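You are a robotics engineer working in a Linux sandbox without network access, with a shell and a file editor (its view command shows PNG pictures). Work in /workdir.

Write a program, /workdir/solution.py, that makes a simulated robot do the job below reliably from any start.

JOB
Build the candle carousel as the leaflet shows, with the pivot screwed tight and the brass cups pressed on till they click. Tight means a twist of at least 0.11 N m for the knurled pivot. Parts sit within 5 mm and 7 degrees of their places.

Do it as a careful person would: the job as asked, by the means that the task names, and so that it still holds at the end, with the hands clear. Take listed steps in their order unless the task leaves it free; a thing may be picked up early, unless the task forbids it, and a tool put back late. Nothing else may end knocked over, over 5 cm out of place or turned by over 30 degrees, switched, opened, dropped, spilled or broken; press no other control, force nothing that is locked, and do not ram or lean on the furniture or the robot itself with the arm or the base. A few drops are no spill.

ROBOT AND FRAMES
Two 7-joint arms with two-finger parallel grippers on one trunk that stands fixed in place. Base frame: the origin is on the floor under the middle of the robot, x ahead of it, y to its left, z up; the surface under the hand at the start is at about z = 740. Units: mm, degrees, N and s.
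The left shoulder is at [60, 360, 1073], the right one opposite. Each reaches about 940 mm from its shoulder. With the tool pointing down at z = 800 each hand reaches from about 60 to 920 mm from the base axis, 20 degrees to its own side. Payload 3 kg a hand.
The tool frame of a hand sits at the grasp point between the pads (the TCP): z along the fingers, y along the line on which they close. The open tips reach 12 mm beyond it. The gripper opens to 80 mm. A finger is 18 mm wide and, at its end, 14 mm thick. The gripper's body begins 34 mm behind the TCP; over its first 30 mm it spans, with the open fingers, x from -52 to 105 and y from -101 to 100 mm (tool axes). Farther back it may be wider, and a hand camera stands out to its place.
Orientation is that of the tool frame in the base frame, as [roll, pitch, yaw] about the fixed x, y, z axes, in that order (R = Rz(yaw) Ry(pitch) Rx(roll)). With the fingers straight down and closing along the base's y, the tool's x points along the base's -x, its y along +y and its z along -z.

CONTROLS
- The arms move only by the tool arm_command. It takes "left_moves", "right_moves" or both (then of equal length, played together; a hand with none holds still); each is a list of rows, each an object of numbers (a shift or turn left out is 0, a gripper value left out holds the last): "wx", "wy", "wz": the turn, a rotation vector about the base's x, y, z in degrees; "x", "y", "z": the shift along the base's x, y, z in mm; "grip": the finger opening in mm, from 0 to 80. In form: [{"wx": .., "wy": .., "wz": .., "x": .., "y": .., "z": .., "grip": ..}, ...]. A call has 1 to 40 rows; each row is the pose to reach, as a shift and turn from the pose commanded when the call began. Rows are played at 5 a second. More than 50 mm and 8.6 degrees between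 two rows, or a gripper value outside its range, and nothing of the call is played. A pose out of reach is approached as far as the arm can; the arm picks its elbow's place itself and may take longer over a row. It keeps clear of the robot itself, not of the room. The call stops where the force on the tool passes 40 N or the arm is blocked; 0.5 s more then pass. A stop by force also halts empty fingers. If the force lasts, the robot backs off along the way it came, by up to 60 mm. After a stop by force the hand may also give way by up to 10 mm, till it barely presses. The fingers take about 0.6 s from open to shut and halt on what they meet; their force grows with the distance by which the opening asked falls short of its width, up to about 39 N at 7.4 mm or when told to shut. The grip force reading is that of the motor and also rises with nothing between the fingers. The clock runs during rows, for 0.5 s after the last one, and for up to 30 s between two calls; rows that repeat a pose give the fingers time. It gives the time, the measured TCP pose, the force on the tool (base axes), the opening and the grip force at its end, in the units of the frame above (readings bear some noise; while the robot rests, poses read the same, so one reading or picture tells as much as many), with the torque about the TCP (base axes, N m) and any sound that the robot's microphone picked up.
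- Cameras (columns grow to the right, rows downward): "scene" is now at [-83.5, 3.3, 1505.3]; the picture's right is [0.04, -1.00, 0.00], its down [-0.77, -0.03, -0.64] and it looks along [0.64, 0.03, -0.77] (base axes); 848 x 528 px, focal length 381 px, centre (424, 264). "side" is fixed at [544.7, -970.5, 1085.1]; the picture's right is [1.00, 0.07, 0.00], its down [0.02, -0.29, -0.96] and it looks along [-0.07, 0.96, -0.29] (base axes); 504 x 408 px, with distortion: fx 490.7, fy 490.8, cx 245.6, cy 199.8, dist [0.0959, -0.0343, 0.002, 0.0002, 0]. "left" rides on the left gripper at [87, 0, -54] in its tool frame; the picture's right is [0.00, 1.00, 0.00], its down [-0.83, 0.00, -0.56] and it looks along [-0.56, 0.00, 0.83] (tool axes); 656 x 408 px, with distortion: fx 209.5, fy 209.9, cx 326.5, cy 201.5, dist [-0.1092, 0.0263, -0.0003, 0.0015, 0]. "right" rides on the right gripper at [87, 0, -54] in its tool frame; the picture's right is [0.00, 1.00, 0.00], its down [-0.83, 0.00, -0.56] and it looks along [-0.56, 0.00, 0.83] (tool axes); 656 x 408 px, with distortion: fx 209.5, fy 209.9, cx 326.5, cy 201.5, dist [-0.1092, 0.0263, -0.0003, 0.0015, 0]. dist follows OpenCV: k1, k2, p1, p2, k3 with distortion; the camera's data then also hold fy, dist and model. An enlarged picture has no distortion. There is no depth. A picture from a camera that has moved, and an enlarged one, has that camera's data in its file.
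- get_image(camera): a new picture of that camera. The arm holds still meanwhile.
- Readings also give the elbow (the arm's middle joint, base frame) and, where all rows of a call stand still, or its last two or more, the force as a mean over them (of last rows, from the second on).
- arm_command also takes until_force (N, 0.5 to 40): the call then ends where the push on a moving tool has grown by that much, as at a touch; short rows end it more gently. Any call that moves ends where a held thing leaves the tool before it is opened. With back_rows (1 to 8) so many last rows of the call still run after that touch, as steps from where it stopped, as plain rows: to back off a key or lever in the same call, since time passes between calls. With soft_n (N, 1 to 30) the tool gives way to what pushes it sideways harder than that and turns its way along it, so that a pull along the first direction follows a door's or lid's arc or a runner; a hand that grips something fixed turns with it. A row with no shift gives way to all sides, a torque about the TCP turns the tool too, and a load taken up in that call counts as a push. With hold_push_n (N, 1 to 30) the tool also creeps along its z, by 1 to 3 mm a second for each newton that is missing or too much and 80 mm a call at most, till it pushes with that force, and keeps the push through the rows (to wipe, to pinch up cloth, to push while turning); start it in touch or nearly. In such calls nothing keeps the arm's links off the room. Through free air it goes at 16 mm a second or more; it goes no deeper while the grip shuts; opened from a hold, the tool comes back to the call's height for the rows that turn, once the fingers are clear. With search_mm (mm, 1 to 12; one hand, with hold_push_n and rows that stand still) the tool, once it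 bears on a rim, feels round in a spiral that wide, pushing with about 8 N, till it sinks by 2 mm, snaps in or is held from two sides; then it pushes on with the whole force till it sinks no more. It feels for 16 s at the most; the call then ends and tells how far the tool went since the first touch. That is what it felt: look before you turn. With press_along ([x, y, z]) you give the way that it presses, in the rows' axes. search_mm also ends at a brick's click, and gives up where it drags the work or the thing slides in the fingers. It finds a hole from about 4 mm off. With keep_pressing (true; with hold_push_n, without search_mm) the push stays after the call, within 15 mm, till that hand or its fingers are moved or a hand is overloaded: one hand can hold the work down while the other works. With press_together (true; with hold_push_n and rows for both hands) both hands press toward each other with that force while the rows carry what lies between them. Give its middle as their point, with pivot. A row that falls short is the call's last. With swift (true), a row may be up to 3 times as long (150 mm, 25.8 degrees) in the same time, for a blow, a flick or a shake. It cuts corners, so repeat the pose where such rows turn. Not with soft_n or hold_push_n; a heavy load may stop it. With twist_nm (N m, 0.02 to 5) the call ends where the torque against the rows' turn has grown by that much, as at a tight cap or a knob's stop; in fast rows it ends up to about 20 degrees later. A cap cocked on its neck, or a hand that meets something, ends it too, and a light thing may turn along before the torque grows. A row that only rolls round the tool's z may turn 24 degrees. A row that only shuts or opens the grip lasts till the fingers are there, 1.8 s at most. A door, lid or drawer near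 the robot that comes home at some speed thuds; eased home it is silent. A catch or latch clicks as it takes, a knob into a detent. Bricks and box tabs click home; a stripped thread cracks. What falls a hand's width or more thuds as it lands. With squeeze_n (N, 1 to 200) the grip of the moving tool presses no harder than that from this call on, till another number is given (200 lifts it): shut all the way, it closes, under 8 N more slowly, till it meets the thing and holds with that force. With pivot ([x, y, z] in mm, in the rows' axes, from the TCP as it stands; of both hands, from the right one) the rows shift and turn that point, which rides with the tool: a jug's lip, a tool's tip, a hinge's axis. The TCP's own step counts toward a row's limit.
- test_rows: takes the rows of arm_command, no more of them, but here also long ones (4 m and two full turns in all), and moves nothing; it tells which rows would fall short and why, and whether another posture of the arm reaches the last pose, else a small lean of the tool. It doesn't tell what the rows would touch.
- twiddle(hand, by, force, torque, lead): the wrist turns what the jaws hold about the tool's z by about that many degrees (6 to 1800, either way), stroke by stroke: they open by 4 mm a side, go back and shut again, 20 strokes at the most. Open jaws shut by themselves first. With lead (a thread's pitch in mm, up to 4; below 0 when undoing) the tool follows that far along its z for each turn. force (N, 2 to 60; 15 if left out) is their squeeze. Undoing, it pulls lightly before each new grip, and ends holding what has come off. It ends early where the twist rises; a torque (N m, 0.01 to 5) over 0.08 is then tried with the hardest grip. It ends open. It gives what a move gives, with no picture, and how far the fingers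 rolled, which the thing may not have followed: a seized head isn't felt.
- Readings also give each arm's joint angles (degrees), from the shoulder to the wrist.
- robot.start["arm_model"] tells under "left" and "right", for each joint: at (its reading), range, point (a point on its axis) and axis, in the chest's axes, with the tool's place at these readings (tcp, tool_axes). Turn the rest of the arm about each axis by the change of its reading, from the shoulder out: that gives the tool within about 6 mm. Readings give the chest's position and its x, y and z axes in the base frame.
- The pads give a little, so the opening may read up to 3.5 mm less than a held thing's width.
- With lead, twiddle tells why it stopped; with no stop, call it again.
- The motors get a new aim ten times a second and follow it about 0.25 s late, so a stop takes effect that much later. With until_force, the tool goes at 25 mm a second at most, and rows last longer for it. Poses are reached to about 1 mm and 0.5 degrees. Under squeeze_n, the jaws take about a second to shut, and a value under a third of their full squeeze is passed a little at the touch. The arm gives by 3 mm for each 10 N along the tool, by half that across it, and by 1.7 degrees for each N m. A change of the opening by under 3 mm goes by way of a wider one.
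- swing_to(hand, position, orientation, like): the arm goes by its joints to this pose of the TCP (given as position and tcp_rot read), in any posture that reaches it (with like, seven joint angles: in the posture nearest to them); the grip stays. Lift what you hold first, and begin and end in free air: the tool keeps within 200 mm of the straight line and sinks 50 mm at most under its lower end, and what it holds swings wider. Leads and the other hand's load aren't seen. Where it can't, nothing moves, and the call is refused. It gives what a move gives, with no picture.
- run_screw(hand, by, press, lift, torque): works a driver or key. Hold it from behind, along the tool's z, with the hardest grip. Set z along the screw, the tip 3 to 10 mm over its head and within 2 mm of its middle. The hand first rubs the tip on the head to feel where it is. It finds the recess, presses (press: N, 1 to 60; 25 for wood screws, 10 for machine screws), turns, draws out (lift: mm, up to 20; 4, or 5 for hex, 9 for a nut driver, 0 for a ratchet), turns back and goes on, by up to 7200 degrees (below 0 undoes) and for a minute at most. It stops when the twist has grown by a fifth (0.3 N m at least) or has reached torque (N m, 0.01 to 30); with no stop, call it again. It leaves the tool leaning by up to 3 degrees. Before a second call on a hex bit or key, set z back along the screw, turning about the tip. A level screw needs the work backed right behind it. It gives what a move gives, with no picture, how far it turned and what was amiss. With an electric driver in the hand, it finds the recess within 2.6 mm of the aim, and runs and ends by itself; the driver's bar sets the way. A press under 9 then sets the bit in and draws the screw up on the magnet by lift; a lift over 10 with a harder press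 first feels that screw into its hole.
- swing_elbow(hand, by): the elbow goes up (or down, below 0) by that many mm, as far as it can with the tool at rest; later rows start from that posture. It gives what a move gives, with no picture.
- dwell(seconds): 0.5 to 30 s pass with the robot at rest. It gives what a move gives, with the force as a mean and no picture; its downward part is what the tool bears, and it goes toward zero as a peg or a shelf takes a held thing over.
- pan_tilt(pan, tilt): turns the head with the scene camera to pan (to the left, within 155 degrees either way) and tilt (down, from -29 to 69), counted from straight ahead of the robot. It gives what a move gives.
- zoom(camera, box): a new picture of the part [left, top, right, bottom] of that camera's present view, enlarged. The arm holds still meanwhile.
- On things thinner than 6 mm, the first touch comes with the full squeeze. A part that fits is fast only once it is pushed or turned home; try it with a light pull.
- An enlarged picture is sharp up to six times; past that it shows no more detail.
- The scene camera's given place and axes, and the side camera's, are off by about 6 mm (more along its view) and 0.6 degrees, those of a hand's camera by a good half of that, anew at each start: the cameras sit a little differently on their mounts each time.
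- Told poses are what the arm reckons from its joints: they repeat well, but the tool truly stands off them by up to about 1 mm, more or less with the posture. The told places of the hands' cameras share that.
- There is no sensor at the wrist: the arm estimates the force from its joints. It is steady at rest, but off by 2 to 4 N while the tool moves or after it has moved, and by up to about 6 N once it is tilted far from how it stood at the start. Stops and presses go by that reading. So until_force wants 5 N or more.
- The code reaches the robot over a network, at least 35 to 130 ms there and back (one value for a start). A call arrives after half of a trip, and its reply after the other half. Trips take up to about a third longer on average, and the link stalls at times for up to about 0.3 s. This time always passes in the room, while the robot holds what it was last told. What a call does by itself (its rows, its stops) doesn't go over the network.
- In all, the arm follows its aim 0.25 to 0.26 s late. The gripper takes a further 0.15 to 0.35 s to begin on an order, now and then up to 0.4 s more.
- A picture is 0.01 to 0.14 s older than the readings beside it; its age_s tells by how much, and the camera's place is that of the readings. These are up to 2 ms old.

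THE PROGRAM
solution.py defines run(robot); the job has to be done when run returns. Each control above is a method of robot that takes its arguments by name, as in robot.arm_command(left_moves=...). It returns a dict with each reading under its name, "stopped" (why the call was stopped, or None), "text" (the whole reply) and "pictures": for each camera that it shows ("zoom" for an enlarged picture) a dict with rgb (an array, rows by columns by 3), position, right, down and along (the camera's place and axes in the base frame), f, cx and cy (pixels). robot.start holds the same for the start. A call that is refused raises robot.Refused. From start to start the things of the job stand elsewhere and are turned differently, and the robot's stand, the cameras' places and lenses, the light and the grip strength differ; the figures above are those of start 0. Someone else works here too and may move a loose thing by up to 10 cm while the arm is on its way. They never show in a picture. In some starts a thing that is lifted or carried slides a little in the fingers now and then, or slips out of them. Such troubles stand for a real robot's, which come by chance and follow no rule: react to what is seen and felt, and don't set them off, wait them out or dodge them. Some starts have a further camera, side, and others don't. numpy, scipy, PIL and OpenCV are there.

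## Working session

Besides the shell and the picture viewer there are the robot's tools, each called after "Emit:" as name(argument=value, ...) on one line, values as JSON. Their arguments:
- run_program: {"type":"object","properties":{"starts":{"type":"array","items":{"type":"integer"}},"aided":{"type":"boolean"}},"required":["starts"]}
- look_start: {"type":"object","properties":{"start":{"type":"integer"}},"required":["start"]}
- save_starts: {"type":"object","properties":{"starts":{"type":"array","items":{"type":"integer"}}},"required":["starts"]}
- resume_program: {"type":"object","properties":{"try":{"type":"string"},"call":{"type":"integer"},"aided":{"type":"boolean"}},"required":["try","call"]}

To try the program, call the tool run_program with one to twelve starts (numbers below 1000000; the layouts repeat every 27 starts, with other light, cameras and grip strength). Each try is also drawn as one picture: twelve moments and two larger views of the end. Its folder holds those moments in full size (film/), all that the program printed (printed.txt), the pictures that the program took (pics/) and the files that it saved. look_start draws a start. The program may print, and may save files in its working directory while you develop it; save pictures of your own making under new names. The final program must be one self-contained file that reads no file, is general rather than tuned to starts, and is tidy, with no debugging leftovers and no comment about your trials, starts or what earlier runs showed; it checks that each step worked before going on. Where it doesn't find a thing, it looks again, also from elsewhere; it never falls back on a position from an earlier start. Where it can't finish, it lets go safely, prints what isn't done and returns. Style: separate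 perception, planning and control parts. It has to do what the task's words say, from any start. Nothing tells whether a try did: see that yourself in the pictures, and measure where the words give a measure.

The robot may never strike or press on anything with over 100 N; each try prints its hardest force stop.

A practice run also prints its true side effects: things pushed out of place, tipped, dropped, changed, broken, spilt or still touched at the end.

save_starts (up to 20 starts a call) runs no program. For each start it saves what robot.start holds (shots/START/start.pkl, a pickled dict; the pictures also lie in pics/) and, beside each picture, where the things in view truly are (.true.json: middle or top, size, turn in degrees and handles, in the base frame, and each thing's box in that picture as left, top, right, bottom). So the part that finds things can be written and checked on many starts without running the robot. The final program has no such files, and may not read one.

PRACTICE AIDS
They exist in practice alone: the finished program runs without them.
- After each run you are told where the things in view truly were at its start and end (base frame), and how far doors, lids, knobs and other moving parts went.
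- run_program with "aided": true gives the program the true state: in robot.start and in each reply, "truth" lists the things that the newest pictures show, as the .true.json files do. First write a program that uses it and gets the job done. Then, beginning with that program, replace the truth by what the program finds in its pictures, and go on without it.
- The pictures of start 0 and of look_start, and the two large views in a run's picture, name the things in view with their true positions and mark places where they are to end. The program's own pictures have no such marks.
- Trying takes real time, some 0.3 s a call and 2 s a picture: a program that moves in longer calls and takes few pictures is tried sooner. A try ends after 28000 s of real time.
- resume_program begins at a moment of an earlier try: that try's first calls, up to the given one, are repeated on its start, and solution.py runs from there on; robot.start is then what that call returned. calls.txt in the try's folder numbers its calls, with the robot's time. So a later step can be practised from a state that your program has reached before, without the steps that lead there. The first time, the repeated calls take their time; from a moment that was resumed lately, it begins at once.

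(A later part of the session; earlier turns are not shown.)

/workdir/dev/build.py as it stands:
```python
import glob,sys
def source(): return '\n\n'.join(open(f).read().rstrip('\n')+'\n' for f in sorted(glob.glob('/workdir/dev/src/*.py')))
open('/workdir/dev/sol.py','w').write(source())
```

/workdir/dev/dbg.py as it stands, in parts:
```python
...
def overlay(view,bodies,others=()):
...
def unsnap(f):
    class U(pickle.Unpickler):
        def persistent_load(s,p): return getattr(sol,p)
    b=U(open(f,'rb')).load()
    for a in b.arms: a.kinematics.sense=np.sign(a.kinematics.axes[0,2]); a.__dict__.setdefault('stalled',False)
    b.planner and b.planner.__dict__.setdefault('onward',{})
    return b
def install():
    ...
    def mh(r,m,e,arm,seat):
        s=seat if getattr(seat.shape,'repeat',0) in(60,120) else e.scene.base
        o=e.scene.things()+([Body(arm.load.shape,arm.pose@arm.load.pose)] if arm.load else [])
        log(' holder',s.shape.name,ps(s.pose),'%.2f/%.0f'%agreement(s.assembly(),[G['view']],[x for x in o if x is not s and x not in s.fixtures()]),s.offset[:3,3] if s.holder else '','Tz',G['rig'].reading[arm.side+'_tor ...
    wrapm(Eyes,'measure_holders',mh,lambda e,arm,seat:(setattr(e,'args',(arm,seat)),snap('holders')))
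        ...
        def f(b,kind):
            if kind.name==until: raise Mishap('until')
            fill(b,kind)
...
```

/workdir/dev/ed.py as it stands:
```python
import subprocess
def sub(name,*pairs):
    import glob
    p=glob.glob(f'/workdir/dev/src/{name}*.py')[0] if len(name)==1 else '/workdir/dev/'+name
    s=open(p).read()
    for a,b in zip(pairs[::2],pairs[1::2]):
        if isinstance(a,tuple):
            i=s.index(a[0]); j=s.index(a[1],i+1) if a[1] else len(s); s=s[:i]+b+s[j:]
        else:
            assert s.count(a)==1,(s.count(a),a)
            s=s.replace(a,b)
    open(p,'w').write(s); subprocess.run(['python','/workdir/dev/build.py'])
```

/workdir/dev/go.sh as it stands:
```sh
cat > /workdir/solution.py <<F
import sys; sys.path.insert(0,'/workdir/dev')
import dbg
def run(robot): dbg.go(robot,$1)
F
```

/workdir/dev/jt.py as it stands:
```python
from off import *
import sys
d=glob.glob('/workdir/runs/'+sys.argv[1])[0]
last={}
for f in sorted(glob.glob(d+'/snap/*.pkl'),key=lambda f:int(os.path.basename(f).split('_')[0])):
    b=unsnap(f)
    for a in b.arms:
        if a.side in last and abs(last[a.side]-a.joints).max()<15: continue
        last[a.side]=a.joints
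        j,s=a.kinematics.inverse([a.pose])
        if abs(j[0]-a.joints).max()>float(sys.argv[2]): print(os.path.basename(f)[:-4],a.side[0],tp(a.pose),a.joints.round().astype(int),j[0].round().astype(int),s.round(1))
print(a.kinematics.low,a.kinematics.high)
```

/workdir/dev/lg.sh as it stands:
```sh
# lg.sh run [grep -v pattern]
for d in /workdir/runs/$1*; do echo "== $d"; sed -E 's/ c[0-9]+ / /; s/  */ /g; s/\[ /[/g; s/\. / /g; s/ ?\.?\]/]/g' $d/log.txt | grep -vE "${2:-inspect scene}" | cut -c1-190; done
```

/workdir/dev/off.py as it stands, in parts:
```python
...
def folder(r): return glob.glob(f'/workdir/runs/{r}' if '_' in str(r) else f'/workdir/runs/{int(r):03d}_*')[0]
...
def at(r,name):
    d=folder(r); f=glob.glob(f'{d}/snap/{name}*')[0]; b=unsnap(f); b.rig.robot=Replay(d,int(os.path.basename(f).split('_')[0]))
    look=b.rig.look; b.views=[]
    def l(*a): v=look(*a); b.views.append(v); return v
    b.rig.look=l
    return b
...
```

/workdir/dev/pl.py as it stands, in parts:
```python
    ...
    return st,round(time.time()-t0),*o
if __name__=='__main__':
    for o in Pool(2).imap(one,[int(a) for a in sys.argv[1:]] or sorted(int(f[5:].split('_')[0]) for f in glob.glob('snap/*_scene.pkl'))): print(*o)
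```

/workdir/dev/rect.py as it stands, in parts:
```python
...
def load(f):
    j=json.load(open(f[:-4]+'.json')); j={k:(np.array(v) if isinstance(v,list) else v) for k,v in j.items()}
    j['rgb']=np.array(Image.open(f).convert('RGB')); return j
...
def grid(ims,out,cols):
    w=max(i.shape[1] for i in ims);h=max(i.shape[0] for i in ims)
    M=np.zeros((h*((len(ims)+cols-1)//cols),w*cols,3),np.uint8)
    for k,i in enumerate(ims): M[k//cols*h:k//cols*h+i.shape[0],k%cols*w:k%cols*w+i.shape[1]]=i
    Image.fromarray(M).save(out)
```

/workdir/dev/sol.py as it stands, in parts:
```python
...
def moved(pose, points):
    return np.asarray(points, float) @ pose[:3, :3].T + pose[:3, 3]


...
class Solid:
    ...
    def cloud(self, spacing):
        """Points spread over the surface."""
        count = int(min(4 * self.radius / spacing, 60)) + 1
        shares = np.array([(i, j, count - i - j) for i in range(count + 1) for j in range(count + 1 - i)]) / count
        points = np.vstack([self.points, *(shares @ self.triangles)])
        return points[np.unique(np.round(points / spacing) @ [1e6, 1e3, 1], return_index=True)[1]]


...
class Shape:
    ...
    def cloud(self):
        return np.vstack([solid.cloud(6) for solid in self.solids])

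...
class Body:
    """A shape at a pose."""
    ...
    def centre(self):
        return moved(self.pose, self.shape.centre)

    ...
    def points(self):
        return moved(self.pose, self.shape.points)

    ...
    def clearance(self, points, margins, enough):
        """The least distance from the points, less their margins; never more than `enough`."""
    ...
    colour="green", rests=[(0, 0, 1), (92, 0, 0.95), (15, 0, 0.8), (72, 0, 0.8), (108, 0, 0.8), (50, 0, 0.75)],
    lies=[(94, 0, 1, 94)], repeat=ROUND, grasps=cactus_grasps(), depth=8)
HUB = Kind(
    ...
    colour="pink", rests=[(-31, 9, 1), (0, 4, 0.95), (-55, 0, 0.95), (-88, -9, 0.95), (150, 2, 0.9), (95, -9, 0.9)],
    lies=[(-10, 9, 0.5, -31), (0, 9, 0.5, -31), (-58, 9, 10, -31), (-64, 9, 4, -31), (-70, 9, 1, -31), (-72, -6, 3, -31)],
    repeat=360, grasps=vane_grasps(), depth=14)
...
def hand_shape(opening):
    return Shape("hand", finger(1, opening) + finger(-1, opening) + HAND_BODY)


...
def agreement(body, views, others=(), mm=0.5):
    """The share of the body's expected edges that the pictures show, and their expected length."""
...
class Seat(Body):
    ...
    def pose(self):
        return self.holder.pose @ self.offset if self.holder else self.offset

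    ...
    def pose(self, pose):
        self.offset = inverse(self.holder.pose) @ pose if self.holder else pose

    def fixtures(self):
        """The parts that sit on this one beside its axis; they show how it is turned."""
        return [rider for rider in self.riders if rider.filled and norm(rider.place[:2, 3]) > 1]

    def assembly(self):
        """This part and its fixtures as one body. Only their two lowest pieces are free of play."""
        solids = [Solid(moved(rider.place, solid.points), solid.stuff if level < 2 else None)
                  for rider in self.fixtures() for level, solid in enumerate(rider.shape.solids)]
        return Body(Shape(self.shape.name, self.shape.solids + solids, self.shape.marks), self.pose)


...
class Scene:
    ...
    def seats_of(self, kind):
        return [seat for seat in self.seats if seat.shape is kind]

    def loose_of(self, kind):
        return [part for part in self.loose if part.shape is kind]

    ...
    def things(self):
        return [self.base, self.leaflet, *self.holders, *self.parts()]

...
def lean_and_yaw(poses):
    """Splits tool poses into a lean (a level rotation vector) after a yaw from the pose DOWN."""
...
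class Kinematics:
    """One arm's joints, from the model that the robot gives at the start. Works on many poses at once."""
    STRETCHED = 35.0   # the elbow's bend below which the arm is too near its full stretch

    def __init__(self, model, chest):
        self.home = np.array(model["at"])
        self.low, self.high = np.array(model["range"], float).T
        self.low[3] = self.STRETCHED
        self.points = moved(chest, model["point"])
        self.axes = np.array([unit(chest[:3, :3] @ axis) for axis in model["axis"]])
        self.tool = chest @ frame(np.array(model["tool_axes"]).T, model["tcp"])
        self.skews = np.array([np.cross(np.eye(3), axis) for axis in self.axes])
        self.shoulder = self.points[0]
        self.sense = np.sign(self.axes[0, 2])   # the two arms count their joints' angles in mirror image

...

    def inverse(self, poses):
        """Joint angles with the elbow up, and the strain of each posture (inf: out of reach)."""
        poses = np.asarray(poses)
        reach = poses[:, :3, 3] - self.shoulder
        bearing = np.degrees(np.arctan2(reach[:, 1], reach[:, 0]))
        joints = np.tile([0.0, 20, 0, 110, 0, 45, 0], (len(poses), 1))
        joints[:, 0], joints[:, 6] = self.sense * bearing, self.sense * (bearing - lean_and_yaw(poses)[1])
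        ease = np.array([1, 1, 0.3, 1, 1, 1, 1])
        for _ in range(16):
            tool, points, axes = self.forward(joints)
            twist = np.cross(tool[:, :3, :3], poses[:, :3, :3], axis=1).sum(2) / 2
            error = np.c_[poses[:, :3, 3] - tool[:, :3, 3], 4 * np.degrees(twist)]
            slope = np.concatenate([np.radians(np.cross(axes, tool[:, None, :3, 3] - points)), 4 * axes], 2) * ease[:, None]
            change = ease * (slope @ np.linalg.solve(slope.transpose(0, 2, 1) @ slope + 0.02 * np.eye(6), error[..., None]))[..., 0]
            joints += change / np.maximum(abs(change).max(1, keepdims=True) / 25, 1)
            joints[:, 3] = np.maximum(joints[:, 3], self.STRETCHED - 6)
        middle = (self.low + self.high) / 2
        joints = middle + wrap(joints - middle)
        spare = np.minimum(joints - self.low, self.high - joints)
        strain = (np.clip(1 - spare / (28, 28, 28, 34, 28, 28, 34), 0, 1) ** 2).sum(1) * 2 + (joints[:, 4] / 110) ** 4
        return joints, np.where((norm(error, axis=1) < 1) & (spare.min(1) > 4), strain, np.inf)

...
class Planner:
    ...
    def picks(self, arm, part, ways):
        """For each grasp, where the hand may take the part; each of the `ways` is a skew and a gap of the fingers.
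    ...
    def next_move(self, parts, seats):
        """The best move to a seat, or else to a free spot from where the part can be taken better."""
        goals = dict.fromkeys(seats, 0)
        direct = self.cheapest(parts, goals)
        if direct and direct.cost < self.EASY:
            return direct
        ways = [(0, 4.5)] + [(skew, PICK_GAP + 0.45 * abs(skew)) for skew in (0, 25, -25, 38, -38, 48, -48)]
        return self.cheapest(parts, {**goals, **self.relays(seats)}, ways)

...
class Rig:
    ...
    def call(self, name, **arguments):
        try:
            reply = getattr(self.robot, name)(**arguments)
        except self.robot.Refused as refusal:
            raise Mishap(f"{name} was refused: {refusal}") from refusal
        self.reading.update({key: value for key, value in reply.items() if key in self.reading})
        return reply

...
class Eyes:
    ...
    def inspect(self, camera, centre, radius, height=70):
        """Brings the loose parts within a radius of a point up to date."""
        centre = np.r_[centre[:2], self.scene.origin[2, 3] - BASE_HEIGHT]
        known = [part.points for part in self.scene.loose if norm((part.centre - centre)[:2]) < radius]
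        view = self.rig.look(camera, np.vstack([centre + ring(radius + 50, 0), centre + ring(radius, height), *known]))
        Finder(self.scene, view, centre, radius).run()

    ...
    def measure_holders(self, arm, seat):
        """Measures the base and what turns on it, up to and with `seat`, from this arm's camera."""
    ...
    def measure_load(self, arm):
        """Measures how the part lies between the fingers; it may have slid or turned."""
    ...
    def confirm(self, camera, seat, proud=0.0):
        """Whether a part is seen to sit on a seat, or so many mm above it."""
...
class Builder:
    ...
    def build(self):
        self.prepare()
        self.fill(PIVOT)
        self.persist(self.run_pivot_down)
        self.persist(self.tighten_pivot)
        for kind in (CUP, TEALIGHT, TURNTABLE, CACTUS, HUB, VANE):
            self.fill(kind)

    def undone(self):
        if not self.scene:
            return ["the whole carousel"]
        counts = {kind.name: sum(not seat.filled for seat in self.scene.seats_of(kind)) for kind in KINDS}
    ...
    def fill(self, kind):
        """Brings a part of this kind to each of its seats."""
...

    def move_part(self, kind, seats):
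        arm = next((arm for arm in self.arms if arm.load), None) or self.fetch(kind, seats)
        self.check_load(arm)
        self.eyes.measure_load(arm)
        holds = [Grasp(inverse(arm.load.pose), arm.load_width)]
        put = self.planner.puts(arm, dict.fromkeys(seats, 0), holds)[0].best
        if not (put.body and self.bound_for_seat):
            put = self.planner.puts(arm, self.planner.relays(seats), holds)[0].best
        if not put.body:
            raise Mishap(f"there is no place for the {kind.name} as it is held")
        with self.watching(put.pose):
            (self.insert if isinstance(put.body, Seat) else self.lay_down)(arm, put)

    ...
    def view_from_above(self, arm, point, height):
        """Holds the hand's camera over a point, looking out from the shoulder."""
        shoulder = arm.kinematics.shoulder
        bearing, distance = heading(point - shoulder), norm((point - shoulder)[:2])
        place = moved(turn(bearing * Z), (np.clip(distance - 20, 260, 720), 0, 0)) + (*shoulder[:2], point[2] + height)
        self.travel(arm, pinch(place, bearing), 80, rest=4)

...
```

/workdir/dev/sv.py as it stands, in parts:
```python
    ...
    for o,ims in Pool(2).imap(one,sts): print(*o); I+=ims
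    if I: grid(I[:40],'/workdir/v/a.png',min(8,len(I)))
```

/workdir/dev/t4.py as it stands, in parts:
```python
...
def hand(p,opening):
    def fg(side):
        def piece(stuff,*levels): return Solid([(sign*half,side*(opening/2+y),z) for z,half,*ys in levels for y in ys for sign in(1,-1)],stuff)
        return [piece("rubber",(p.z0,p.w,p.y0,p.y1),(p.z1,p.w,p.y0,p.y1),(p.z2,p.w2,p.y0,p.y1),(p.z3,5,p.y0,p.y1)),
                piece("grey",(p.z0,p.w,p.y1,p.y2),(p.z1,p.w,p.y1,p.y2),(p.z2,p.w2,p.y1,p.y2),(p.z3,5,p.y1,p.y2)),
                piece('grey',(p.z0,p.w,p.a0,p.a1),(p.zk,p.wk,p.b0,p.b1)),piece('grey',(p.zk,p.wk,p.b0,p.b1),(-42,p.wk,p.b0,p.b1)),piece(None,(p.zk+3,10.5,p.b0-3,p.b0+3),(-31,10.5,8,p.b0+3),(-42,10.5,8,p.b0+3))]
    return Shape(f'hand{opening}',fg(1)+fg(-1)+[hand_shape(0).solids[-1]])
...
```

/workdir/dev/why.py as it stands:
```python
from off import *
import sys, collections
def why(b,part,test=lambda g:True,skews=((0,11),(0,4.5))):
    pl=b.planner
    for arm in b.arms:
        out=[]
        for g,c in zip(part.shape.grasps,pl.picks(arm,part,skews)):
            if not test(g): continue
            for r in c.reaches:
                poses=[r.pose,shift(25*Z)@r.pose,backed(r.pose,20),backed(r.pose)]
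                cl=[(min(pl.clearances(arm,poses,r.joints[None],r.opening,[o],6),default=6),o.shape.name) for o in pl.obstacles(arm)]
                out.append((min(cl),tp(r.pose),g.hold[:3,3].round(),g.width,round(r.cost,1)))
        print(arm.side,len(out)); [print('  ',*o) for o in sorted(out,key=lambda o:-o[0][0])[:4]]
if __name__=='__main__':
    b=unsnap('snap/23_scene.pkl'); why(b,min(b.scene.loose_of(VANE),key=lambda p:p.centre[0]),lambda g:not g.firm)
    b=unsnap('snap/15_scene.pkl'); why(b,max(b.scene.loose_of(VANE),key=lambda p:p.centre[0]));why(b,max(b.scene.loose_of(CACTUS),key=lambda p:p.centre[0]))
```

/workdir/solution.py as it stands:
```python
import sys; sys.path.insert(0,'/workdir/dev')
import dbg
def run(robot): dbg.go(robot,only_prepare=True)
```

```bash
cd /workdir/dev; cat > e1.py <<'E'
from ed import sub
sub('e',('        reach = poses','        ease ='),'''        joints = self.rough(poses)
''','''    def inverse(self''','''    def rough(self, poses):
        """Joint angles as if the whole arm lay in one upright plane."""
        fingers = poses[:, :3, 2]
        reach = poses[:, :3, 3] - 210 * fingers - self.shoulder
        bearing = np.arctan2(reach[:, 1], reach[:, 0])
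        lean = np.arctan2(fingers[:, 0] * np.cos(bearing) + fingers[:, 1] * np.sin(bearing), -fingers[:, 2])
        out, up = norm(reach[:, :2], axis=1) - 88 * np.cos(lean), reach[:, 2] - 88 * np.sin(lean)
        fold = np.degrees(np.arccos(np.minimum(np.hypot(out, up) / 720, 0.98)))
        shoulder, elbow = 75 - np.degrees(np.arctan2(up, out)) - 1.1 * fold, 27 + 2 * fold
        wrist, bearing = np.maximum(180 - shoulder - elbow - np.degrees(lean), 20), np.degrees(bearing)
        return np.c_[self.sense * bearing, shoulder, 0 * fold, elbow, 0 * fold, wrist,
                     self.sense * (bearing - lean_and_yaw(poses)[1])]

    def inverse(self''')
sub('b','lies=[(94, 0, 1, 94)]','lies=[(94, 0, 1, 94), (78, 0, 1, 94)]','(-72, -6, 3, -31)]','(-72, -6, 3, -31),\n          (50, 0, 5, 0), (65, -5, 3, 0)]')
E
python e1.py;  timeout 500 python pl.py 2>&1 | tail -50; python jt.py 020_start0 20
```

```text
1 14 vaL4
2 12
3 19 cuR4 caL4 vaL4 vaL4
4 20 vaL4 vaL6 o11:vaL12
5 21 caR5@120 vaL4 vaL4 vaL11(aside [441. 436. 755.][-86.  -4.  86.])>[483. 190. 770.][-70.   9. -45.] vaL2
7 28 vaL4 vaL5 vaL6
11 34 piL7 vaR4
15 56 cuR4 caR13(aside [ 949. -468.  766.][-0. -1.  2.])>[633.  40. 762.][ 78.   0. -45.] caL3@120 vaR4 vaL5 vaL7 vaL7(aside [825. 243. 772.][-0.  3. 90.])>[633.  40. 760.][-10.   9. 180.] vaR2 
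   NONE vane [929. 319. 751.][ -4.   6. 173.]

17 18 teR5(aside [ 550. -362.  748.][  0.   0. 138.])>[583. -89. 757.][0. 0. 0.] teL2 vaL4
18 16
19 33 caR9(aside [ 815. -292.  750.][94. -5. 95.])>[ 482. -109.  760.][ 94.   0. -90.] caL4
20 13 vaL4
21 20 o11:vaL8
22 42 cuR4 caR12(aside [ 903. -317.  751.][94. -9. 90.])>[ 584. -109.  760.][94.  0. 45.] caR3@-120 vaL15(aside [893. 402. 748.][ -32.    8. -107.])>[583. 131. 771.][-70.   9. -45.] vaL3
23 21 vaL4 vaL15(aside [373. 372. 752.][-85.  -9.  77.])>[ 432. -130.  770.][ -70.    9. -135.] vaR2
25 23 cuR4 o17:vaL10
26 35 caR8(aside [ 796. -268.  750.][94. -4. 92.])>[ 483. -192.  760.][ 94.   0. 135.] caL4 vaL4
27 16 cuL4 vaL4
187_inspect l [370.  23. 815.] lean5 yaw0 [ 20  17  23 147 -30  15  71] [ 48  15  -1 148  -6  12  53] [0.1]
296_load r [647.  94. 828.] lean12 yaw90 [ 20  50  20  85  -8  40 -52] [ 35  48   2  85  13  40 -64] [0.]
314_inspect r [ 450. -196.  826.] lean2 yaw90 [  0  10  21 151  -6  20 -64] [ 22  10   0 151   4  20 -71] [0.2]
322_load r [530. 104. 829.] lean0 yaw105 [ 24  40  23 101 -22  43 -47] [ 45  38   0 101  -1  41 -60] [0.]
349_load l [ 583.   41. 1011.] lean0 yaw-44 [ 11  15  22 109  -6  57  -9] [ 31  14   0 109   0  57 -13] [0.]
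[-164.  -99. -164.   42. -164.  -33. -209.] [164.  99. 164. 174. 164. 179. 119.]
```

```bash
cd /workdir/dev; cat > t12.py <<'E'
from why import *
b=unsnap('snap/15_scene.pkl'); v=max(b.scene.loose_of(VANE),key=lambda p:p.centre[0]); b.scene.loose=[v]
why(b,v); print(ps(b.scene.leaflet.pose))
E
python t12.py
```

```text
left 2
   (np.float64(-6.29378479982879), 'rack') [941. 316. 767.] lean50 yaw171 [33.  0. 15.] 7.8 3.3
   (np.float64(-6.29378479982879), 'rack') [941. 316. 767.] lean50 yaw171 [33.  0. 15.] 7.8 4.8
right 0
[935.1  -6.2 740.6] t0.0 y1.1
```

```bash
cd /workdir/dev; cat >> t12.py <<'E'
arm=b.arms[0]; r=[r for c in b.planner.picks(arm,v,((0,11),)) for r in c.reaches][0]
rack=b.scene.holders[0]; print(rack.points.min(0),rack.points.max(0),r.pose.round(2))
for i,s in enumerate(hand_shape(19).solids):
    p=moved(r.pose,s.cloud(5)); print(i,[round(o.clearance(p,np.zeros(len(p)),20),1) for o in (rack,b.scene.tray,b.scene.table)],end='; ')
E
python t12.py | sed 's/np.float64//g'
```

```text
left 2
   ((-6.29378479982879), 'rack') [941. 316. 767.] lean50 yaw171 [33.  0. 15.] 7.8 3.3
   ((-6.29378479982879), 'rack') [941. 316. 767.] lean50 yaw171 [33.  0. 15.] 7.8 4.8
right 0
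[935.1  -6.2 740.6] t0.0 y1.1
[602.  183.  749.6] [892.3 232.1 771.2] [[  0.6  -0.1   0.8 940.6]
 [ -0.1  -1.   -0.  316.4]
 [  0.8  -0.1  -0.7 766.5]
 [  0.    0.    0.    1. ]]
0 [20, 20, (12.5)]; 1 [20, 20, (12.1)]; 2 [20, (16.2), 20]; 3 [20, 20, 20]; 4 [20, (19.5), 20]; 5 [20, 20, (14.5)]; 6 [20, 20, (15.1)]; 7 [20, 20, 20]; 8 [20, 20, 20]; 9 [20, 20, 20]; 10 [(-1.3), 20, 20]; 11 [20, (6.7), (15.7)]; 12 [20, 20, 20]; 13 [20, 20, 20]; 14 [20, 20, 20]; 15 [20, 20, 20]; 
```

```bash
cd /workdir/dev; cat > e1.py <<'E'
from ed import sub
sub('e','STRETCHED = 35.0','STRETCHED = 32.0','self.STRETCHED - 6','self.STRETCHED','(28, 28, 28, 34,','(28, 28, 28, 37,')
sub('f','(0, 25, -25, 38','(0, 10, -10, 25, -25, 38')
sub('i','''            self.fill(kind)

''','''            self.fill(kind)
        for kind in self.audit():
            self.fill(kind)

''','''    def move_part(self''','''    def audit(self):
        """Looks the carousel over with each hand. Returns the kinds of the parts that have left their seats."""
        scene = self.scene
        unseen = [seat for seat in scene.seats if seat.shape in (TEALIGHT, CACTUS, VANE)]
        for arm, side in itertools.product(sorted(self.arms, key=lambda arm: arm.pose[2, 3]), (0, 100, -100)):
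            if unseen:
                with contextlib.suppress(Mishap):
                    self.view_from_above(arm, scene.base.centre + side * Y, 290)
                    self.eyes.measure_holders(arm, scene.seats_of(HUB)[0])
                    unseen = [seat for seat in unseen if not self.eyes.confirm(arm.side, seat)]
        for seat in unseen:
            seat.filled = False
        return list(dict.fromkeys(seat.shape for seat in unseen))

    def move_part(self''')
E
python e1.py;  timeout 500 python pl.py 15 25 2>&1 | tail -50; bash go.sh ""
```

```text
15 94 cuR4 caR13(aside [ 949. -468.  766.][-0. -1.  2.])>[633.  40. 762.][ 78.   0. -45.] caL3@120 vaR4 vaL5 vaL7 vaL7(aside [825. 243. 772.][-0.  3. 90.])>[633.  40. 760.][-10.   9. 180.] vaR2 
   NONE vane [929. 319. 751.][ -4.   6. 173.]

25 42 cuR4 o17:vaL10
```

Emit:
run_program(starts=[22,11,5,15], aided=true)

```text
start 22: the program ran to its end; ended at 1405 s after 761 calls; force stops 0; side effects: none; picture: runs/022_start22/film.png
truly, at the start (base frame, mm): carousel turntable middle [783.0, 240.0, 823.0], turned -90.0 degrees; wooden cactus figure middle [769.0, -368.0, 775.0], turned 21.0 degrees; wooden cactus figure middle [902.0, -319.0, 749.0], turned -90.0 degrees; wooden cactus figure middle [577.0, -174.0, 775.0], turned -17.0 degrees; round pink tealight middle [760.0, -148.0, 757.0], turned -176.0 degrees; round pink tealight middle [702.0, -415.0, 748.0], turned 141.0 degrees; round pink tealight middle [571.0, -262.0, 757.0], turned 83.0 degrees; round pink tealight middle [572.0, -356.0, 757.0], turned 158.0 degrees; vane hub middle [668.0, 240.0, 757.0], turned -90.0 degrees; pink vane middle [545.0, 489.0, 751.0], turned 107.0 degrees; pink vane middle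 [620.0, 392.0, 771.0], turned 90.0 degrees; pink vane middle [672.0, 392.0, 771.0], turned 90.0 degrees; pink vane middle [894.0, 400.0, 746.0], turned -107.0 degrees; pink vane middle [776.0, 392.0, 771.0], turned 90.0 degrees; pink vane middle [828.0, 392.0, 771.0], turned 90.0 degrees; knurled pivot middle [556.0, 153.0, 788.0], turned 93.0 degrees
truly, at the end (base frame, mm): carousel turntable middle [735.0, 38.0, 857.0], turned 145.0 degrees; wooden cactus figure middle [720.0, 70.0, 809.0], turned -71.0 degrees; wooden cactus figure middle [902.0, -319.0, 749.0], turned -90.0 degrees; wooden cactus figure middle [715.0, 9.0, 809.0], turned -72.0 degrees; round pink tealight middle [679.0, 99.0, 786.0], turned -174.0 degrees; round pink tealight middle [797.0, 94.0, 786.0], turned 110.0 degrees; round pink tealight middle [791.0, -24.0, 786.0], turned 68.0 degrees; round pink tealight middle [673.0, -19.0, 786.0], turned -176.0 degrees; vane hub middle [668.0, 240.0, 757.0], turned -90.0 degrees; pink vane middle [546.0, 489.0, 751.0], turned 107.0 degrees; pink vane middle [620.0, 392.0, 771.0], turned 90.0 degrees; pink vane middle [672.0, 392.0, 771.0], turned 90.0 degrees; pink vane middle [894.0, 400.0, 746.0], turned -107.0 degrees; pink vane middle [776.0, 392.0, 771.0], turned 90.0 degrees; pink vane middle [828.0, 392.0, 771.0], turned 90.0 degrees; knurled pivot middle [735.0, 37.0, 806.0], turned 90.0 degrees
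233 the pivot is tight
275 trying again: the cup or its seat has moved
514 trying again: the cup or its seat has moved
519 trying again: the cup or its seat has moved
667 trying again: the base isn't where it was
921 trying again: no cactus can be grasped
989 trying again: no cactus can be grasped
1057 trying again: no cactus can be grasped
1126 trying again: no cactus can be grasped
1194 trying again: no cactus can be grasped
1264 trying again: no cactus can be grasped
1332 trying again: no cactus can be grasped
1399 giving up: no cactus can be grasped
1405 not done: 1 x hub, 1 x cactus, 6 x vane
real 2317 cpu 252

start 11: the program ran to its end; ended at 1604 s after 1187 calls; force stops 0; side effects: none; picture: runs/022_start11/film.png
truly, at the start (base frame, mm): carousel turntable middle [633.0, 140.0, 823.0], turned -90.0 degrees; wooden cactus figure middle [478.0, -511.0, 766.0], turned 100.0 degrees; wooden cactus figure middle [448.0, -334.0, 775.0], turned -24.0 degrees; wooden cactus figure middle [617.0, -294.0, 775.0], turned -20.0 degrees; round pink tealight middle [506.0, -313.0, 757.0], turned -177.0 degrees; round pink tealight middle [671.0, -443.0, 757.0], turned 45.0 degrees; round pink tealight middle [389.0, -429.0, 757.0], turned -168.0 degrees; round pink tealight middle [741.0, -344.0, 748.0], turned -6.0 degrees; vane hub middle [518.0, 140.0, 757.0], turned -90.0 degrees; pink vane middle [360.0, 244.0, 748.0], turned 74.0 degrees; pink vane middle [470.0, 292.0, 771.0], turned 90.0 degrees; pink vane middle [522.0, 292.0, 771.0], turned 90.0 degrees; pink vane middle [574.0, 292.0, 771.0], turned 90.0 degrees; pink vane middle [746.0, 331.0, 746.0], turned -87.0 degrees; pink vane middle [678.0, 292.0, 771.0], turned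 90.0 degrees; knurled pivot middle [588.0, 430.0, 748.0], turned 155.0 degrees
truly, at the end (base frame, mm): carousel turntable middle [581.0, -58.0, 857.0], turned 24.0 degrees; wooden cactus figure middle [561.0, -86.0, 809.0], turned 81.0 degrees; wooden cactus figure middle [616.0, -61.0, 809.0], turned 63.0 degrees; wooden cactus figure middle [567.0, -26.0, 809.0], turned 123.0 degrees; round pink tealight middle [642.0, -2.0, 786.0], turned -147.0 degrees; round pink tealight middle [637.0, -119.0, 786.0], turned 75.0 degrees; round pink tealight middle [525.0, 4.0, 786.0], turned -76.0 degrees; round pink tealight middle [521.0, -114.0, 786.0], turned 24.0 degrees; vane hub middle [582.0, -57.0, 919.0], turned -96.0 degrees; pink vane middle [575.0, -123.0, 926.0], turned -96.0 degrees; pink vane middle [528.0, -19.0, 926.0], turned 144.0 degrees; pink vane middle [642.0, -30.0, 926.0], turned 24.0 degrees; pink vane middle [588.0, 8.0, 926.0], turned 84.0 degrees; pink vane middle [522.0, -85.0, 926.0], turned -156.0 degrees; pink vane middle [635.0, -96.0, 926.0], turned -36.0 degrees; knurled pivot middle [581.0, -58.0, 806.0], turned 172.0 degrees
126 trying again: the left arm stopped: stopped in row 1 (left hand): the arm was blocked (forearm on something outside); the commanded pose is now the me
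129 trying again: the left arm stopped: stopped in row 1 (left hand): the arm was blocked; the commanded pose is now the measured one
131 trying again: the left arm stopped: stopped in row 1 (left hand): the arm was blocked (forearm on something outside); the commanded pose is now the me
213 trying again: the pivot doesn't go onto its seat
267 trying again: the pivot doesn't go onto its seat
437 the pivot is tight
630 trying again: the cup or its seat has moved
649 trying again: the cup or its seat has moved
1431 trying again: the vane or its seat has moved
1438 trying again: the vane or its seat has moved
1446 trying again: the vane or its seat has moved
1490 trying again: the vane or its seat has moved
1539 trying again: the vane or its seat has moved
1551 trying again: the vane or its seat has moved
1604 the carousel is built
real 3106 cpu 334

start 5: the program ran to its end; ended at 1224 s after 784 calls; force stops 0; side effects: none; picture: runs/022_start5/film.png
truly, at the start (base frame, mm): carousel turntable middle [683.0, 240.0, 823.0], turned -90.0 degrees; wooden cactus figure middle [744.0, -250.0, 758.0], turned 59.0 degrees; wooden cactus figure middle [581.0, -248.0, 775.0], turned -9.0 degrees; wooden cactus figure middle [774.0, -229.0, 766.0], turned 62.0 degrees; round pink tealight middle [698.0, -377.0, 757.0], turned 5.0 degrees; round pink tealight middle [647.0, -227.0, 757.0], turned 77.0 degrees; round pink tealight middle [767.0, -334.0, 754.0], turned 164.0 degrees; round pink tealight middle [613.0, -331.0, 757.0], turned -36.0 degrees; vane hub middle [564.0, 255.0, 757.0], turned 17.0 degrees; pink vane middle [432.0, 242.0, 751.0], turned 42.0 degrees; pink vane middle [441.0, 436.0, 756.0], turned 87.0 degrees; pink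 vane middle [590.0, 488.0, 751.0], turned 82.0 degrees; pink vane middle [819.0, 396.0, 746.0], turned 177.0 degrees; pink vane middle [692.0, 419.0, 762.0], turned -142.0 degrees; pink vane middle [802.0, 327.0, 751.0], turned 173.0 degrees; knurled pivot middle [445.0, 52.0, 788.0], turned -94.0 degrees
truly, at the end (base frame, mm): carousel turntable middle [634.0, 38.0, 857.0], turned 32.0 degrees; wooden cactus figure middle [611.0, 30.0, 801.0], turned -163.0 degrees; wooden cactus figure middle [616.0, 68.0, 809.0], turned -157.0 degrees; wooden cactus figure middle [669.0, 39.0, 809.0], turned -145.0 degrees; round pink tealight middle [574.0, -19.0, 786.0], turned 5.0 degrees; round pink tealight middle [576.0, 98.0, 786.0], turned 107.0 degrees; round pink tealight middle [694.0, 95.0, 786.0], turned -165.0 degrees; round pink tealight middle [691.0, -22.0, 786.0], turned -16.0 degrees; vane hub middle [564.0, 255.0, 757.0], turned 17.0 degrees; pink vane middle [433.0, 243.0, 751.0], turned 42.0 degrees; pink vane middle [441.0, 436.0, 756.0], turned 87.0 degrees; pink vane middle [591.0, 488.0, 751.0], turned 81.0 degrees; pink vane middle [819.0, 396.0, 746.0], turned 177.0 degrees; pink vane middle [692.0, 420.0, 762.0], turned -143.0 degrees; pink vane middle [802.0, 327.0, 751.0], turned 173.0 degrees; knurled pivot middle [634.0, 38.0, 806.0], turned -80.0 degrees
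229 the pivot is tight
686 trying again: the cactus or its seat has moved
716 trying again: the cactus doesn't sit right
803 trying again: no cactus is to be seen
879 trying again: no cactus is to be seen
960 trying again: no cactus is to be seen
1046 trying again: no cactus is to be seen
1132 trying again: no cactus is to be seen
1221 giving up: no cactus is to be seen
1224 not done: 1 x hub, 1 x cactus, 6 x vane
real 2125 cpu 236

start 15: the program ran to its end; ended at 495 s after 436 calls; force stops 0; side effects: none; picture: runs/022_start15/film.png
truly, at the start (base frame, mm): carousel turntable middle [833.0, 90.0, 823.0], turned -90.0 degrees; wooden cactus figure middle [569.0, -420.0, 766.0], turned -177.0 degrees; wooden cactus figure middle [949.0, -468.0, 766.0], turned -98.0 degrees; wooden cactus figure middle [592.0, -385.0, 775.0], turned 103.0 degrees; round pink tealight middle [831.0, -495.0, 757.0], turned -113.0 degrees; round pink tealight middle [732.0, -614.0, 748.0], turned -77.0 degrees; round pink tealight middle [767.0, -426.0, 757.0], turned -88.0 degrees; round pink tealight middle [826.0, -292.0, 757.0], turned -155.0 degrees; vane hub middle [580.0, -115.0, 755.0], turned -32.0 degrees; pink vane middle [618.0, 242.0, 771.0], turned 90.0 degrees; pink vane middle [670.0, 242.0, 771.0], turned 90.0 degrees; pink vane middle [664.0, 344.0, 746.0], turned 4.0 degrees; pink vane middle [774.0, 242.0, 771.0], turned 90.0 degrees; pink vane middle [826.0, 242.0, 771.0], turned 90.0 degrees; pink vane middle [929.0, 317.0, 750.0], turned 172.0 degrees; knurled pivot middle [604.0, 120.0, 788.0], turned 170.0 degrees
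truly, at the end (base frame, mm): carousel turntable middle [833.0, 90.0, 823.0], turned -90.0 degrees; wooden cactus figure middle [569.0, -420.0, 766.0], turned -177.0 degrees; wooden cactus figure middle [949.0, -468.0, 766.0], turned -98.0 degrees; wooden cactus figure middle [592.0, -385.0, 775.0], turned 103.0 degrees; round pink tealight middle [831.0, -495.0, 757.0], turned -113.0 degrees; round pink tealight middle [732.0, -614.0, 748.0], turned -77.0 degrees; round pink tealight middle [767.0, -426.0, 757.0], turned -88.0 degrees; round pink tealight middle [826.0, -292.0, 757.0], turned -155.0 degrees; vane hub middle [580.0, -115.0, 755.0], turned -32.0 degrees; pink vane middle [618.0, 242.0, 771.0], turned 90.0 degrees; pink vane middle [670.0, 242.0, 771.0], turned 90.0 degrees; pink vane middle [664.0, 344.0, 746.0], turned 4.0 degrees; pink vane middle [774.0, 242.0, 771.0], turned 90.0 degrees; pink vane middle [826.0, 242.0, 771.0], turned 90.0 degrees; pink vane middle [929.0, 318.0, 750.0], turned 172.0 degrees; knurled pivot middle [778.0, -120.0, 806.0], turned 134.0 degrees
313 the pivot is tight
436 trying again: the base isn't where it was
443 trying again: the base isn't where it was
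448 trying again: the cup or its seat has moved
452 trying again: the base isn't where it was
459 trying again: the base isn't where it was
464 trying again: the base isn't where it was
468 trying again: the cup or its seat has moved
474 giving up: the base isn't where it was
495 not done: 1 x turntable, 1 x hub, 1 x cup, 3 x cactus, 4 x tealight, 6 x vane
real 1180 cpu 100
```

```bash
cd /workdir/dev; cat > tl.sh <<'E'
# tl.sh run from to [pattern]
bash lg.sh $1 "${4:-inspect scene}" | awk -v a=$2 -v b=$3 '{ if ($1+0>=a && $1+0<=b) print }' | sed -E 's/ Tz .*//' | cut -c1-150
E
bash tl.sh 022_start22 250 290; echo; bash tl.sh 022_start22 440 530;  echo; bash tl.sh 022_start22 650 675; echo; bash tl.sh 022_start22 845 890
```

```text
254s #157 inspect left +cup[530 76 754]t37 -cup[525 76 757]
254s #158 study cup [530.2 75.9 754.2] [37.4 0.8 -91] 0.94 moved [0.7 1] 
254s #158 plan cup 1 left cost 2.1 pick [524 76 763] lean25 yaw-180 1.1 put [676 98 787] lean12 yaw-45 0.7 
260s #160 inspect left +cup[531 76 752]t36 -cup[530 76 754]
260s #161 study cup [531.3 75.7 754.2] [-1.8 -37.3 3.1] 0.89 moved [2.1 1.4] 
260s #161 plan cup 1 left cost 1.3 pick [525 76 763] lean25 yaw-180 0.3 put [677 98 787] lean12 yaw-75 0.7 
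270s #166 load cup w45.1 0.72 d [-0.7 -1 0.1] [0.5 0.9 4.7]
275s #168 load cup w45.1 0.59 d [7.3 1.2 -1.7] [-2.6 44.9 -0.4]
275s #169 holder base [735.1 39.5 766.1] t0.1 y-2.4 0.89/544
275s #169 >> trying again: the cup or its seat has moved
275s #170 load cup w45.1 0.58 d [0 -0 -0] [0 0.1 -0.1]
290s #175 lower 2.5/0 2.1/4 2.2/4 False

445s #257 inspect right +cup[867 -238 753]t17 -cup[872 -235 753]
445s #258 study cup [867.5 -238.5 753.1] [-2.3 18 2.3] 0.98 moved [0.5 2.8] 
445s #258 plan cup 1 right cost 2.3 pick [869 -238 764] lean19 yaw176 0.3 put [790 -24 786] lean36 yaw-105 1.3 
455s #263 load cup w45.3 0.92 d [-1.9 2.3 -3] [-3.7 -10.6 3.4]
465s #266 load cup w45.3 0.88 d [0.6 -2.6 -0.5] [2.1 -1.8 2.2]
465s #267 holder base [734.9 35.9 767] t0.1 y-2.6 0.94/834
467s #269 load cup w45.3 0.87 d [-0.5 0 -0] [-0 0 -0]
467s #270 holder base [735 35.8 766.9] t0.1 y-2.6 0.96/804
472s #275 !! right ['heard: snap'] [790.4 -27.3 785.1] [22.9 63.6 -5.9 68.2 74.7 46.1 65.6] 45.3
473s #276 lower 5.7/1 2.3/2 1.0/4 -0.1/5* -0.1/4 True
476s #279 holder base [734.8 36.2 766.8] t0.2 y-2.5 0.88/1058
476s #280 confirm cup True [790.9 -25 775.7] 
476s #280 >> a cup is in place
476s #280 plan cup 1 right cost 10.0 pick [609 96 775] lean31 yaw1 1.2 put [588 -79 780] lean45 yaw-0 6.8 ASIDE
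484s #282 inspect right +cup[616 99 759]t0 -cup[613 96 770]
484s #283 study cup [614.2 98.8 759.1] [-0.1 1.3 1.6] 0.72 moved [1.7 1.5] 
484s #283 plan cup 1 left cost 1.9 pick [614 99 770] lean11 yaw-30 0.8 put [795 92 786] lean12 yaw-15 0.9 
499s #287 inspect left +cup[615 99 757]t1 -cup[614 99 759]
499s #288 study cup [614.6 99.6 757.5] [0 -0 89.4] 0.94 moved [0.6 1.9] 
499s #288 plan cup 1 left cost 1.2 pick [614 100 768] lean12 yaw-30 0.1 put [795 92 786] lean12 yaw-15 0.9 
508s #293 load cup w44.5 0.64 d [0.3 -0.1 0.3] [-0.2 0.6 0]
512s #295 load cup w44.5 0.62 d [-0.1 0.3 0.1] [-0.1 0.3 0]
512s #296 holder base [734.7 38.5 765.8] t0.0 y-2.5 0.97/297
514s #298 load cup w44.5 0.64 d [0.2 -0.2 0.2] [-0.3 -0 0.1]
514s #299 holder base [734.6 38.5 765.5] t0.0 y11.7 0.67/170
514s #299 >> trying again: the cup or its seat has moved
514s #300 load cup w44.5 0.62 d [-0 -0 -0.1] [-0.1 -0.1 0]
519s #302 load cup w44.5 0.60 d [-0 0.1 0.1] [0.2 0 -0]
519s #303 holder base [734.9 38.5 765.8] t0.1 y-2.4 0.99/434
519s #303 >> trying again: the cup or its seat has moved
519s #304 load cup w44.5 0.61 d [-0.1 0 -0.1] [0 0 -0]
525s #306 load cup w44.5 0.56 d [-0.3 -0.3 -0.2] [-0.6 -0.2 0.1]
525s #307 holder base [735.2 38.1 766.2] t0.0 y-2.7 1.00/330
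527s #309 load cup w44.5 0.59 d [0.1 -0 -0.1] [0.1 -0.1 -0]
527s #310 holder base [734.8 38 766.5] t0.0 y-2.5 1.00/259

651s #410 load tealight w36.5 0.97 d [0.5 -1.7 0.2] [4.1 -0.2 5.9]
651s #411 holder base [734.6 38.1 768.2] t0.0 y-2.6 1.00/184
653s #413 load tealight w36.5 0.88 d [-0.2 0.2 -0.5] [-0.1 1.1 0.1]
654s #420 holder base [735.5 38.5 768] t0.0 y-2.3 0.69/517
660s #425 lower 8.6/1 5.8/0 4.8/3 4.1/0 False
662s #427 load tealight w36.5 0.93 d [0.1 -0.1 0] [0.1 0.2 -0]
667s #442 >> trying again: the base isn't where it was
667s #443 load tealight w36.5 0.89 d [-0 0.1 -0.1] [-0 0 0]
671s #445 load tealight w36.5 0.82 d [2.4 0.1 -1.3] [-0 -0.3 -0]
671s #446 holder base [733.1 38.4 768.1] t0.0 y-2.7 0.93/280
672s #448 load tealight w36.5 0.89 d [-2 0.8 1.3] [1.4 0.5 2.3]
672s #449 holder base [733.4 39.6 768.1] t0.0 y-3.0 0.73/194

863s #570 study cactus [900.1 -320.9 748.6] [95.6 10.7 91.7] 0.96 moved [0.5 0.3] ([902.0, -319.0, 749.0], -90.0, 93)
863s #570 plan cactus 1 None
872s #572 inspect right +cactus[902 -318 750]t94
872s #573 study cactus [902.1 -318.4 750.2] [93.9 -3.9 90.6] 0.96 moved [0.3 0.9] ([902.0, -319.0, 749.0], -90.0, 93)
872s #573 plan cactus 1 right cost 10.4 pick [911 -318 756] lean26 yaw-179 2.1 put [577 -103 766] lean26 yaw-45 6.0 ASIDE
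880s #576 study cactus [900 -321 748.5] [95.3 -5.5 90.1] 0.96 moved [0.1 1.6] ([902.0, -319.0, 749.0], -90.0, 93)
880s #576 plan cactus 1 None
888s #578 inspect right +cactus[902 -318 750]t94
888s #579 study cactus [902.1 -318.4 750.6] [93.7 -3.7 90.6] 0.95 moved [0.4 1.4] ([902.0, -319.0, 749.0], -90.0, 93)
888s #579 plan cactus 1 right cost 10.3 pick [911 -318 756] lean26 yaw-179 2.0 put [577 -103 766] lean26 yaw-45 6.0 ASIDE
```

```bash
cd /workdir/dev; cat > sh.py <<'E'
"""sh.py run call...: replay the measuring step that ends at or after each call and show its last view"""
from off import *
import sys
def replay(run,n):
    d=folder(run); c=sorted((int(os.path.basename(f).split('_')[0]),os.path.basename(f)[:-4]) for f in glob.glob(d+'/snap/*.pkl') if f.split('_')[-1][:-4] in('load','holders','confirm','inspect'))
    name=[x for k,x in c if k<n][-1]; b=at(run,name); e=b.eyes; tag=name.split('_')[1]; sc=b.scene
    arm=next((a for a in b.arms if a.load),None); held=[Body(arm.load.shape,arm.pose@arm.load.pose)] if arm else []; r=None
    try:
        if tag=='load': e.measure_load(arm); B=[Body(arm.load.shape,arm.pose@arm.load.pose)]; O=[]
        elif tag=='holders':
            s=e.args[1] if getattr(e.args[1].shape,'repeat',0) in(60,120) else sc.base
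            O=[t for t in sc.things() if t is not s and t not in s.fixtures()]+held; B=[s.assembly()]; e.measure_holders(*e.args); B=[s.assembly()]
        elif tag=='confirm': r=e.confirm(*e.args); B=[e.args[1]]; O=sc.things()
        else: e.inspect(*e.args); B=sc.loose; O=sc.things()
    except (Mishap,KeyError) as x: r=repr(x)
    v=b.views[0 if tag=='holders' and s is sc.base else -1]
    return b,v,B,O,r,name
if __name__=='__main__':
    ims=[]
    for a in sys.argv[1:]:
        if '_' in a: run=a; continue
        b,v,B,O,r,name=replay(run,int(a)); im=overlay(v,B,O); k=min(480/im.shape[1],340/im.shape[0]); im=cv2.resize(im,None,fx=k,fy=k,interpolation=cv2.INTER_AREA)
        o=np.zeros((340,480,3),np.uint8); o[:im.shape[0],:im.shape[1]]=im; cv2.putText(o,f'{name} {r or ""} '+('%.2f/%.0f'%agreement(B[0],[v],O) if B else ''),(2,14),0,.5,(255,0,0)); ims.append(o)
    grid(ims,'/workdir/v/a.png',min(3,len(ims)))
E
bash tl.sh 022_start15 395 450;python sh.py 022_start22 166 168 293 299 414 428
```

```text
399s #341 load cup w45.4 0.94 d [0.7 1 0.1] [-0.1 0.4 -0]
404s #343 load cup w45.4 0.95 d [-0.1 -0.1 0.2] [0.2 0.1 0.1]
404s #344 holder base [775.5 -121.1 767.4] t0.1 y-5.6 0.91/624
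405s #346 load cup w45.4 0.96 d [-0.3 -0.1 -0.3] [0.2 -0 0.1]
405s #347 holder base [775.6 -121 767.3] t0.1 y-5.6 0.88/553
412s #353 !! right ['heard: snap'] [827.7 -184.5 787.2] [2.4 61.7 15.6 69.4 -24.5 40.7 -153.7] 45.4
413s #354 lower 6.3/1 4.5/4 4.1/5 3.7/8 0.1/5* 0.1/1 True
416s #357 holder base [775.7 -120.9 767.4] t0.0 y-5.5 0.80/941
416s #358 confirm cup True [828.5 -185 776.4] 
416s #358 >> a cup is in place
416s #358 plan cup 1 right cost 3.3 pick [570 -325 763] lean8 yaw-156 1.6 put [839 -68 788] lean24 yaw15 1.2 
420s #361 study cup [573.1 -327.5 753.2] [29.1 -1.7 -76.4] 0.68 moved [1.5 0.2] 
420s #361 plan cup 1 right cost 2.2 pick [569 -328 764] lean8 yaw-156 0.5 put [839 -68 788] lean24 yaw15 1.2 
428s #366 load cup w44.3 0.82 d [0.2 -0.2 -0.1] [0.4 0.8 -0.2]
434s #368 load cup w44.3 0.85 d [3.6 0.9 -1] [0 0.2 -0.4]
434s #369 holder base [777.2 -120.1 768] t0.0 y-6.8 0.92/266
436s #371 load cup w44.3 0.95 d [-0.6 0.6 0.4] [0.2 0.1 0.5]
436s #374 >> trying again: the base isn't where it was
436s #375 load cup w44.3 0.93 d [0 0.1 0.1] [-0 -0 0]
441s #377 load cup w44.3 0.92 d [0.8 -1 -0.6] [-0.1 0.2 -0.7]
441s #378 holder base [778.2 -120.1 768] t0.0 y-10.6 0.71/206
443s #380 load cup w44.3 0.87 d [-0.2 -0.3 -0.1] [0.1 0 -0.1]
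443s #383 >> trying again: the base isn't where it was
443s #384 load cup w44.3 0.89 d [-0 0 0.1] [0 -0 0]
446s #386 load cup w44.3 0.94 d [0.2 -0 0.2] [-0.1 -0.1 0]
446s #387 holder base [777.7 -122.1 769.2] t0.1 y-8.7 0.78/175
448s #389 load cup w44.3 0.92 d [-0.3 -0.1 -0.2] [0 0.1 -0]
448s #390 holder base [778 -121.2 768.6] t0.0 y-35.3 0.57/140
448s #390 >> trying again: the cup or its seat has moved
448s #391 load cup w44.3 0.90 d [-0.1 -0 0] [0 -0 -0]Traceback (most recent call last):
  File "/workdir/dev/sh.py", line 22, in <module>
    b,v,B,O,r,name=replay(run,int(a)); im=overlay(v,B,O); k=min(480/im.shape[1],340/im.shape[0]); im=cv2.resize(im,None,fx=k,fy=k,interpolation=cv2.INTER_AREA)
                   ~~~~~~^^^^^^^^^^^^
  File "/workdir/dev/sh.py", line 12, in replay
    O=[t for t in sc.things() if t is not s and t not in s.fixtures()]+held; B=[s.assembly()]; e.measure_holders(*e.args); B=[s.assembly()]
                                                                                               ~~~~~~~~~~~~~~~~~^^^^^^^^^
  File "/workdir/dev/sol.py", line 1675, in measure_holders
    self.measure_base([self.rig.look(arm.side, link.assembly().points)], others)
    ~~~~~~~~~~~~~~~~~^^^^^^^^^^^^^^^^^^^^^^^^^^^^^^^^^^^^^^^^^^^^^^^^^^^^^^^^^^^
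  File "/workdir/dev/sol.py", line 1684, in measure_base
    pose = before if reach else self.find_base([other for other in others if not isinstance(other, Seat)])
                                ~~~~~~~~~~~~~~^^^^^^^^^^^^^^^^^^^^^^^^^^^^^^^^^^^^^^^^^^^^^^^^^^^^^^^^^^^^
  File "/workdir/dev/sol.py", line 1562, in find_base
    rig.turn_head(*direction)
    ~~~~~~~~~~~~~^^^^^^^^^^^^
  File "/workdir/dev/sol.py", line 1518, in turn_head
    self.call("pan_tilt", pan=pan, tilt=tilt)
    ~~~~~~~~~^^^^^^^^^^^^^^^^^^^^^^^^^^^^^^^^
  File "/workdir/dev/sol.py", line 1511, in call
    reply = getattr(self.robot, name)(**arguments)
            ~~~~~~~^^^^^^^^^^^^^^^^^^
AttributeError: 'Replay' object has no attribute 'pan_tilt'
```

View /workdir/v/a.png

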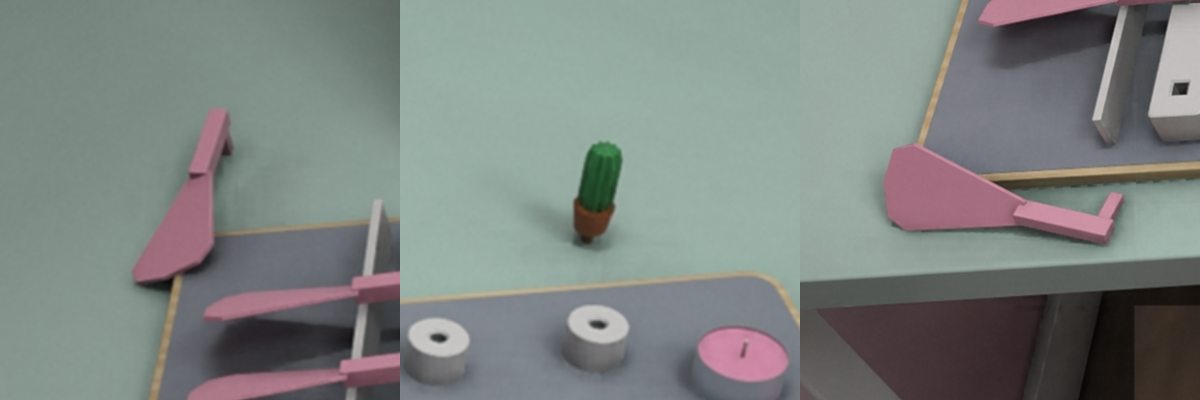

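```bash
cd /workdir/dev; sed -i 's/except (Mishap,KeyError) as x: r=repr(x)/except (Mishap,KeyError,AttributeError) as x: r="fail"/' sh.py; python sh.py 022_start22 168 293 299 414 022_start15 369 372 && echo ok
```

```text
ok
```

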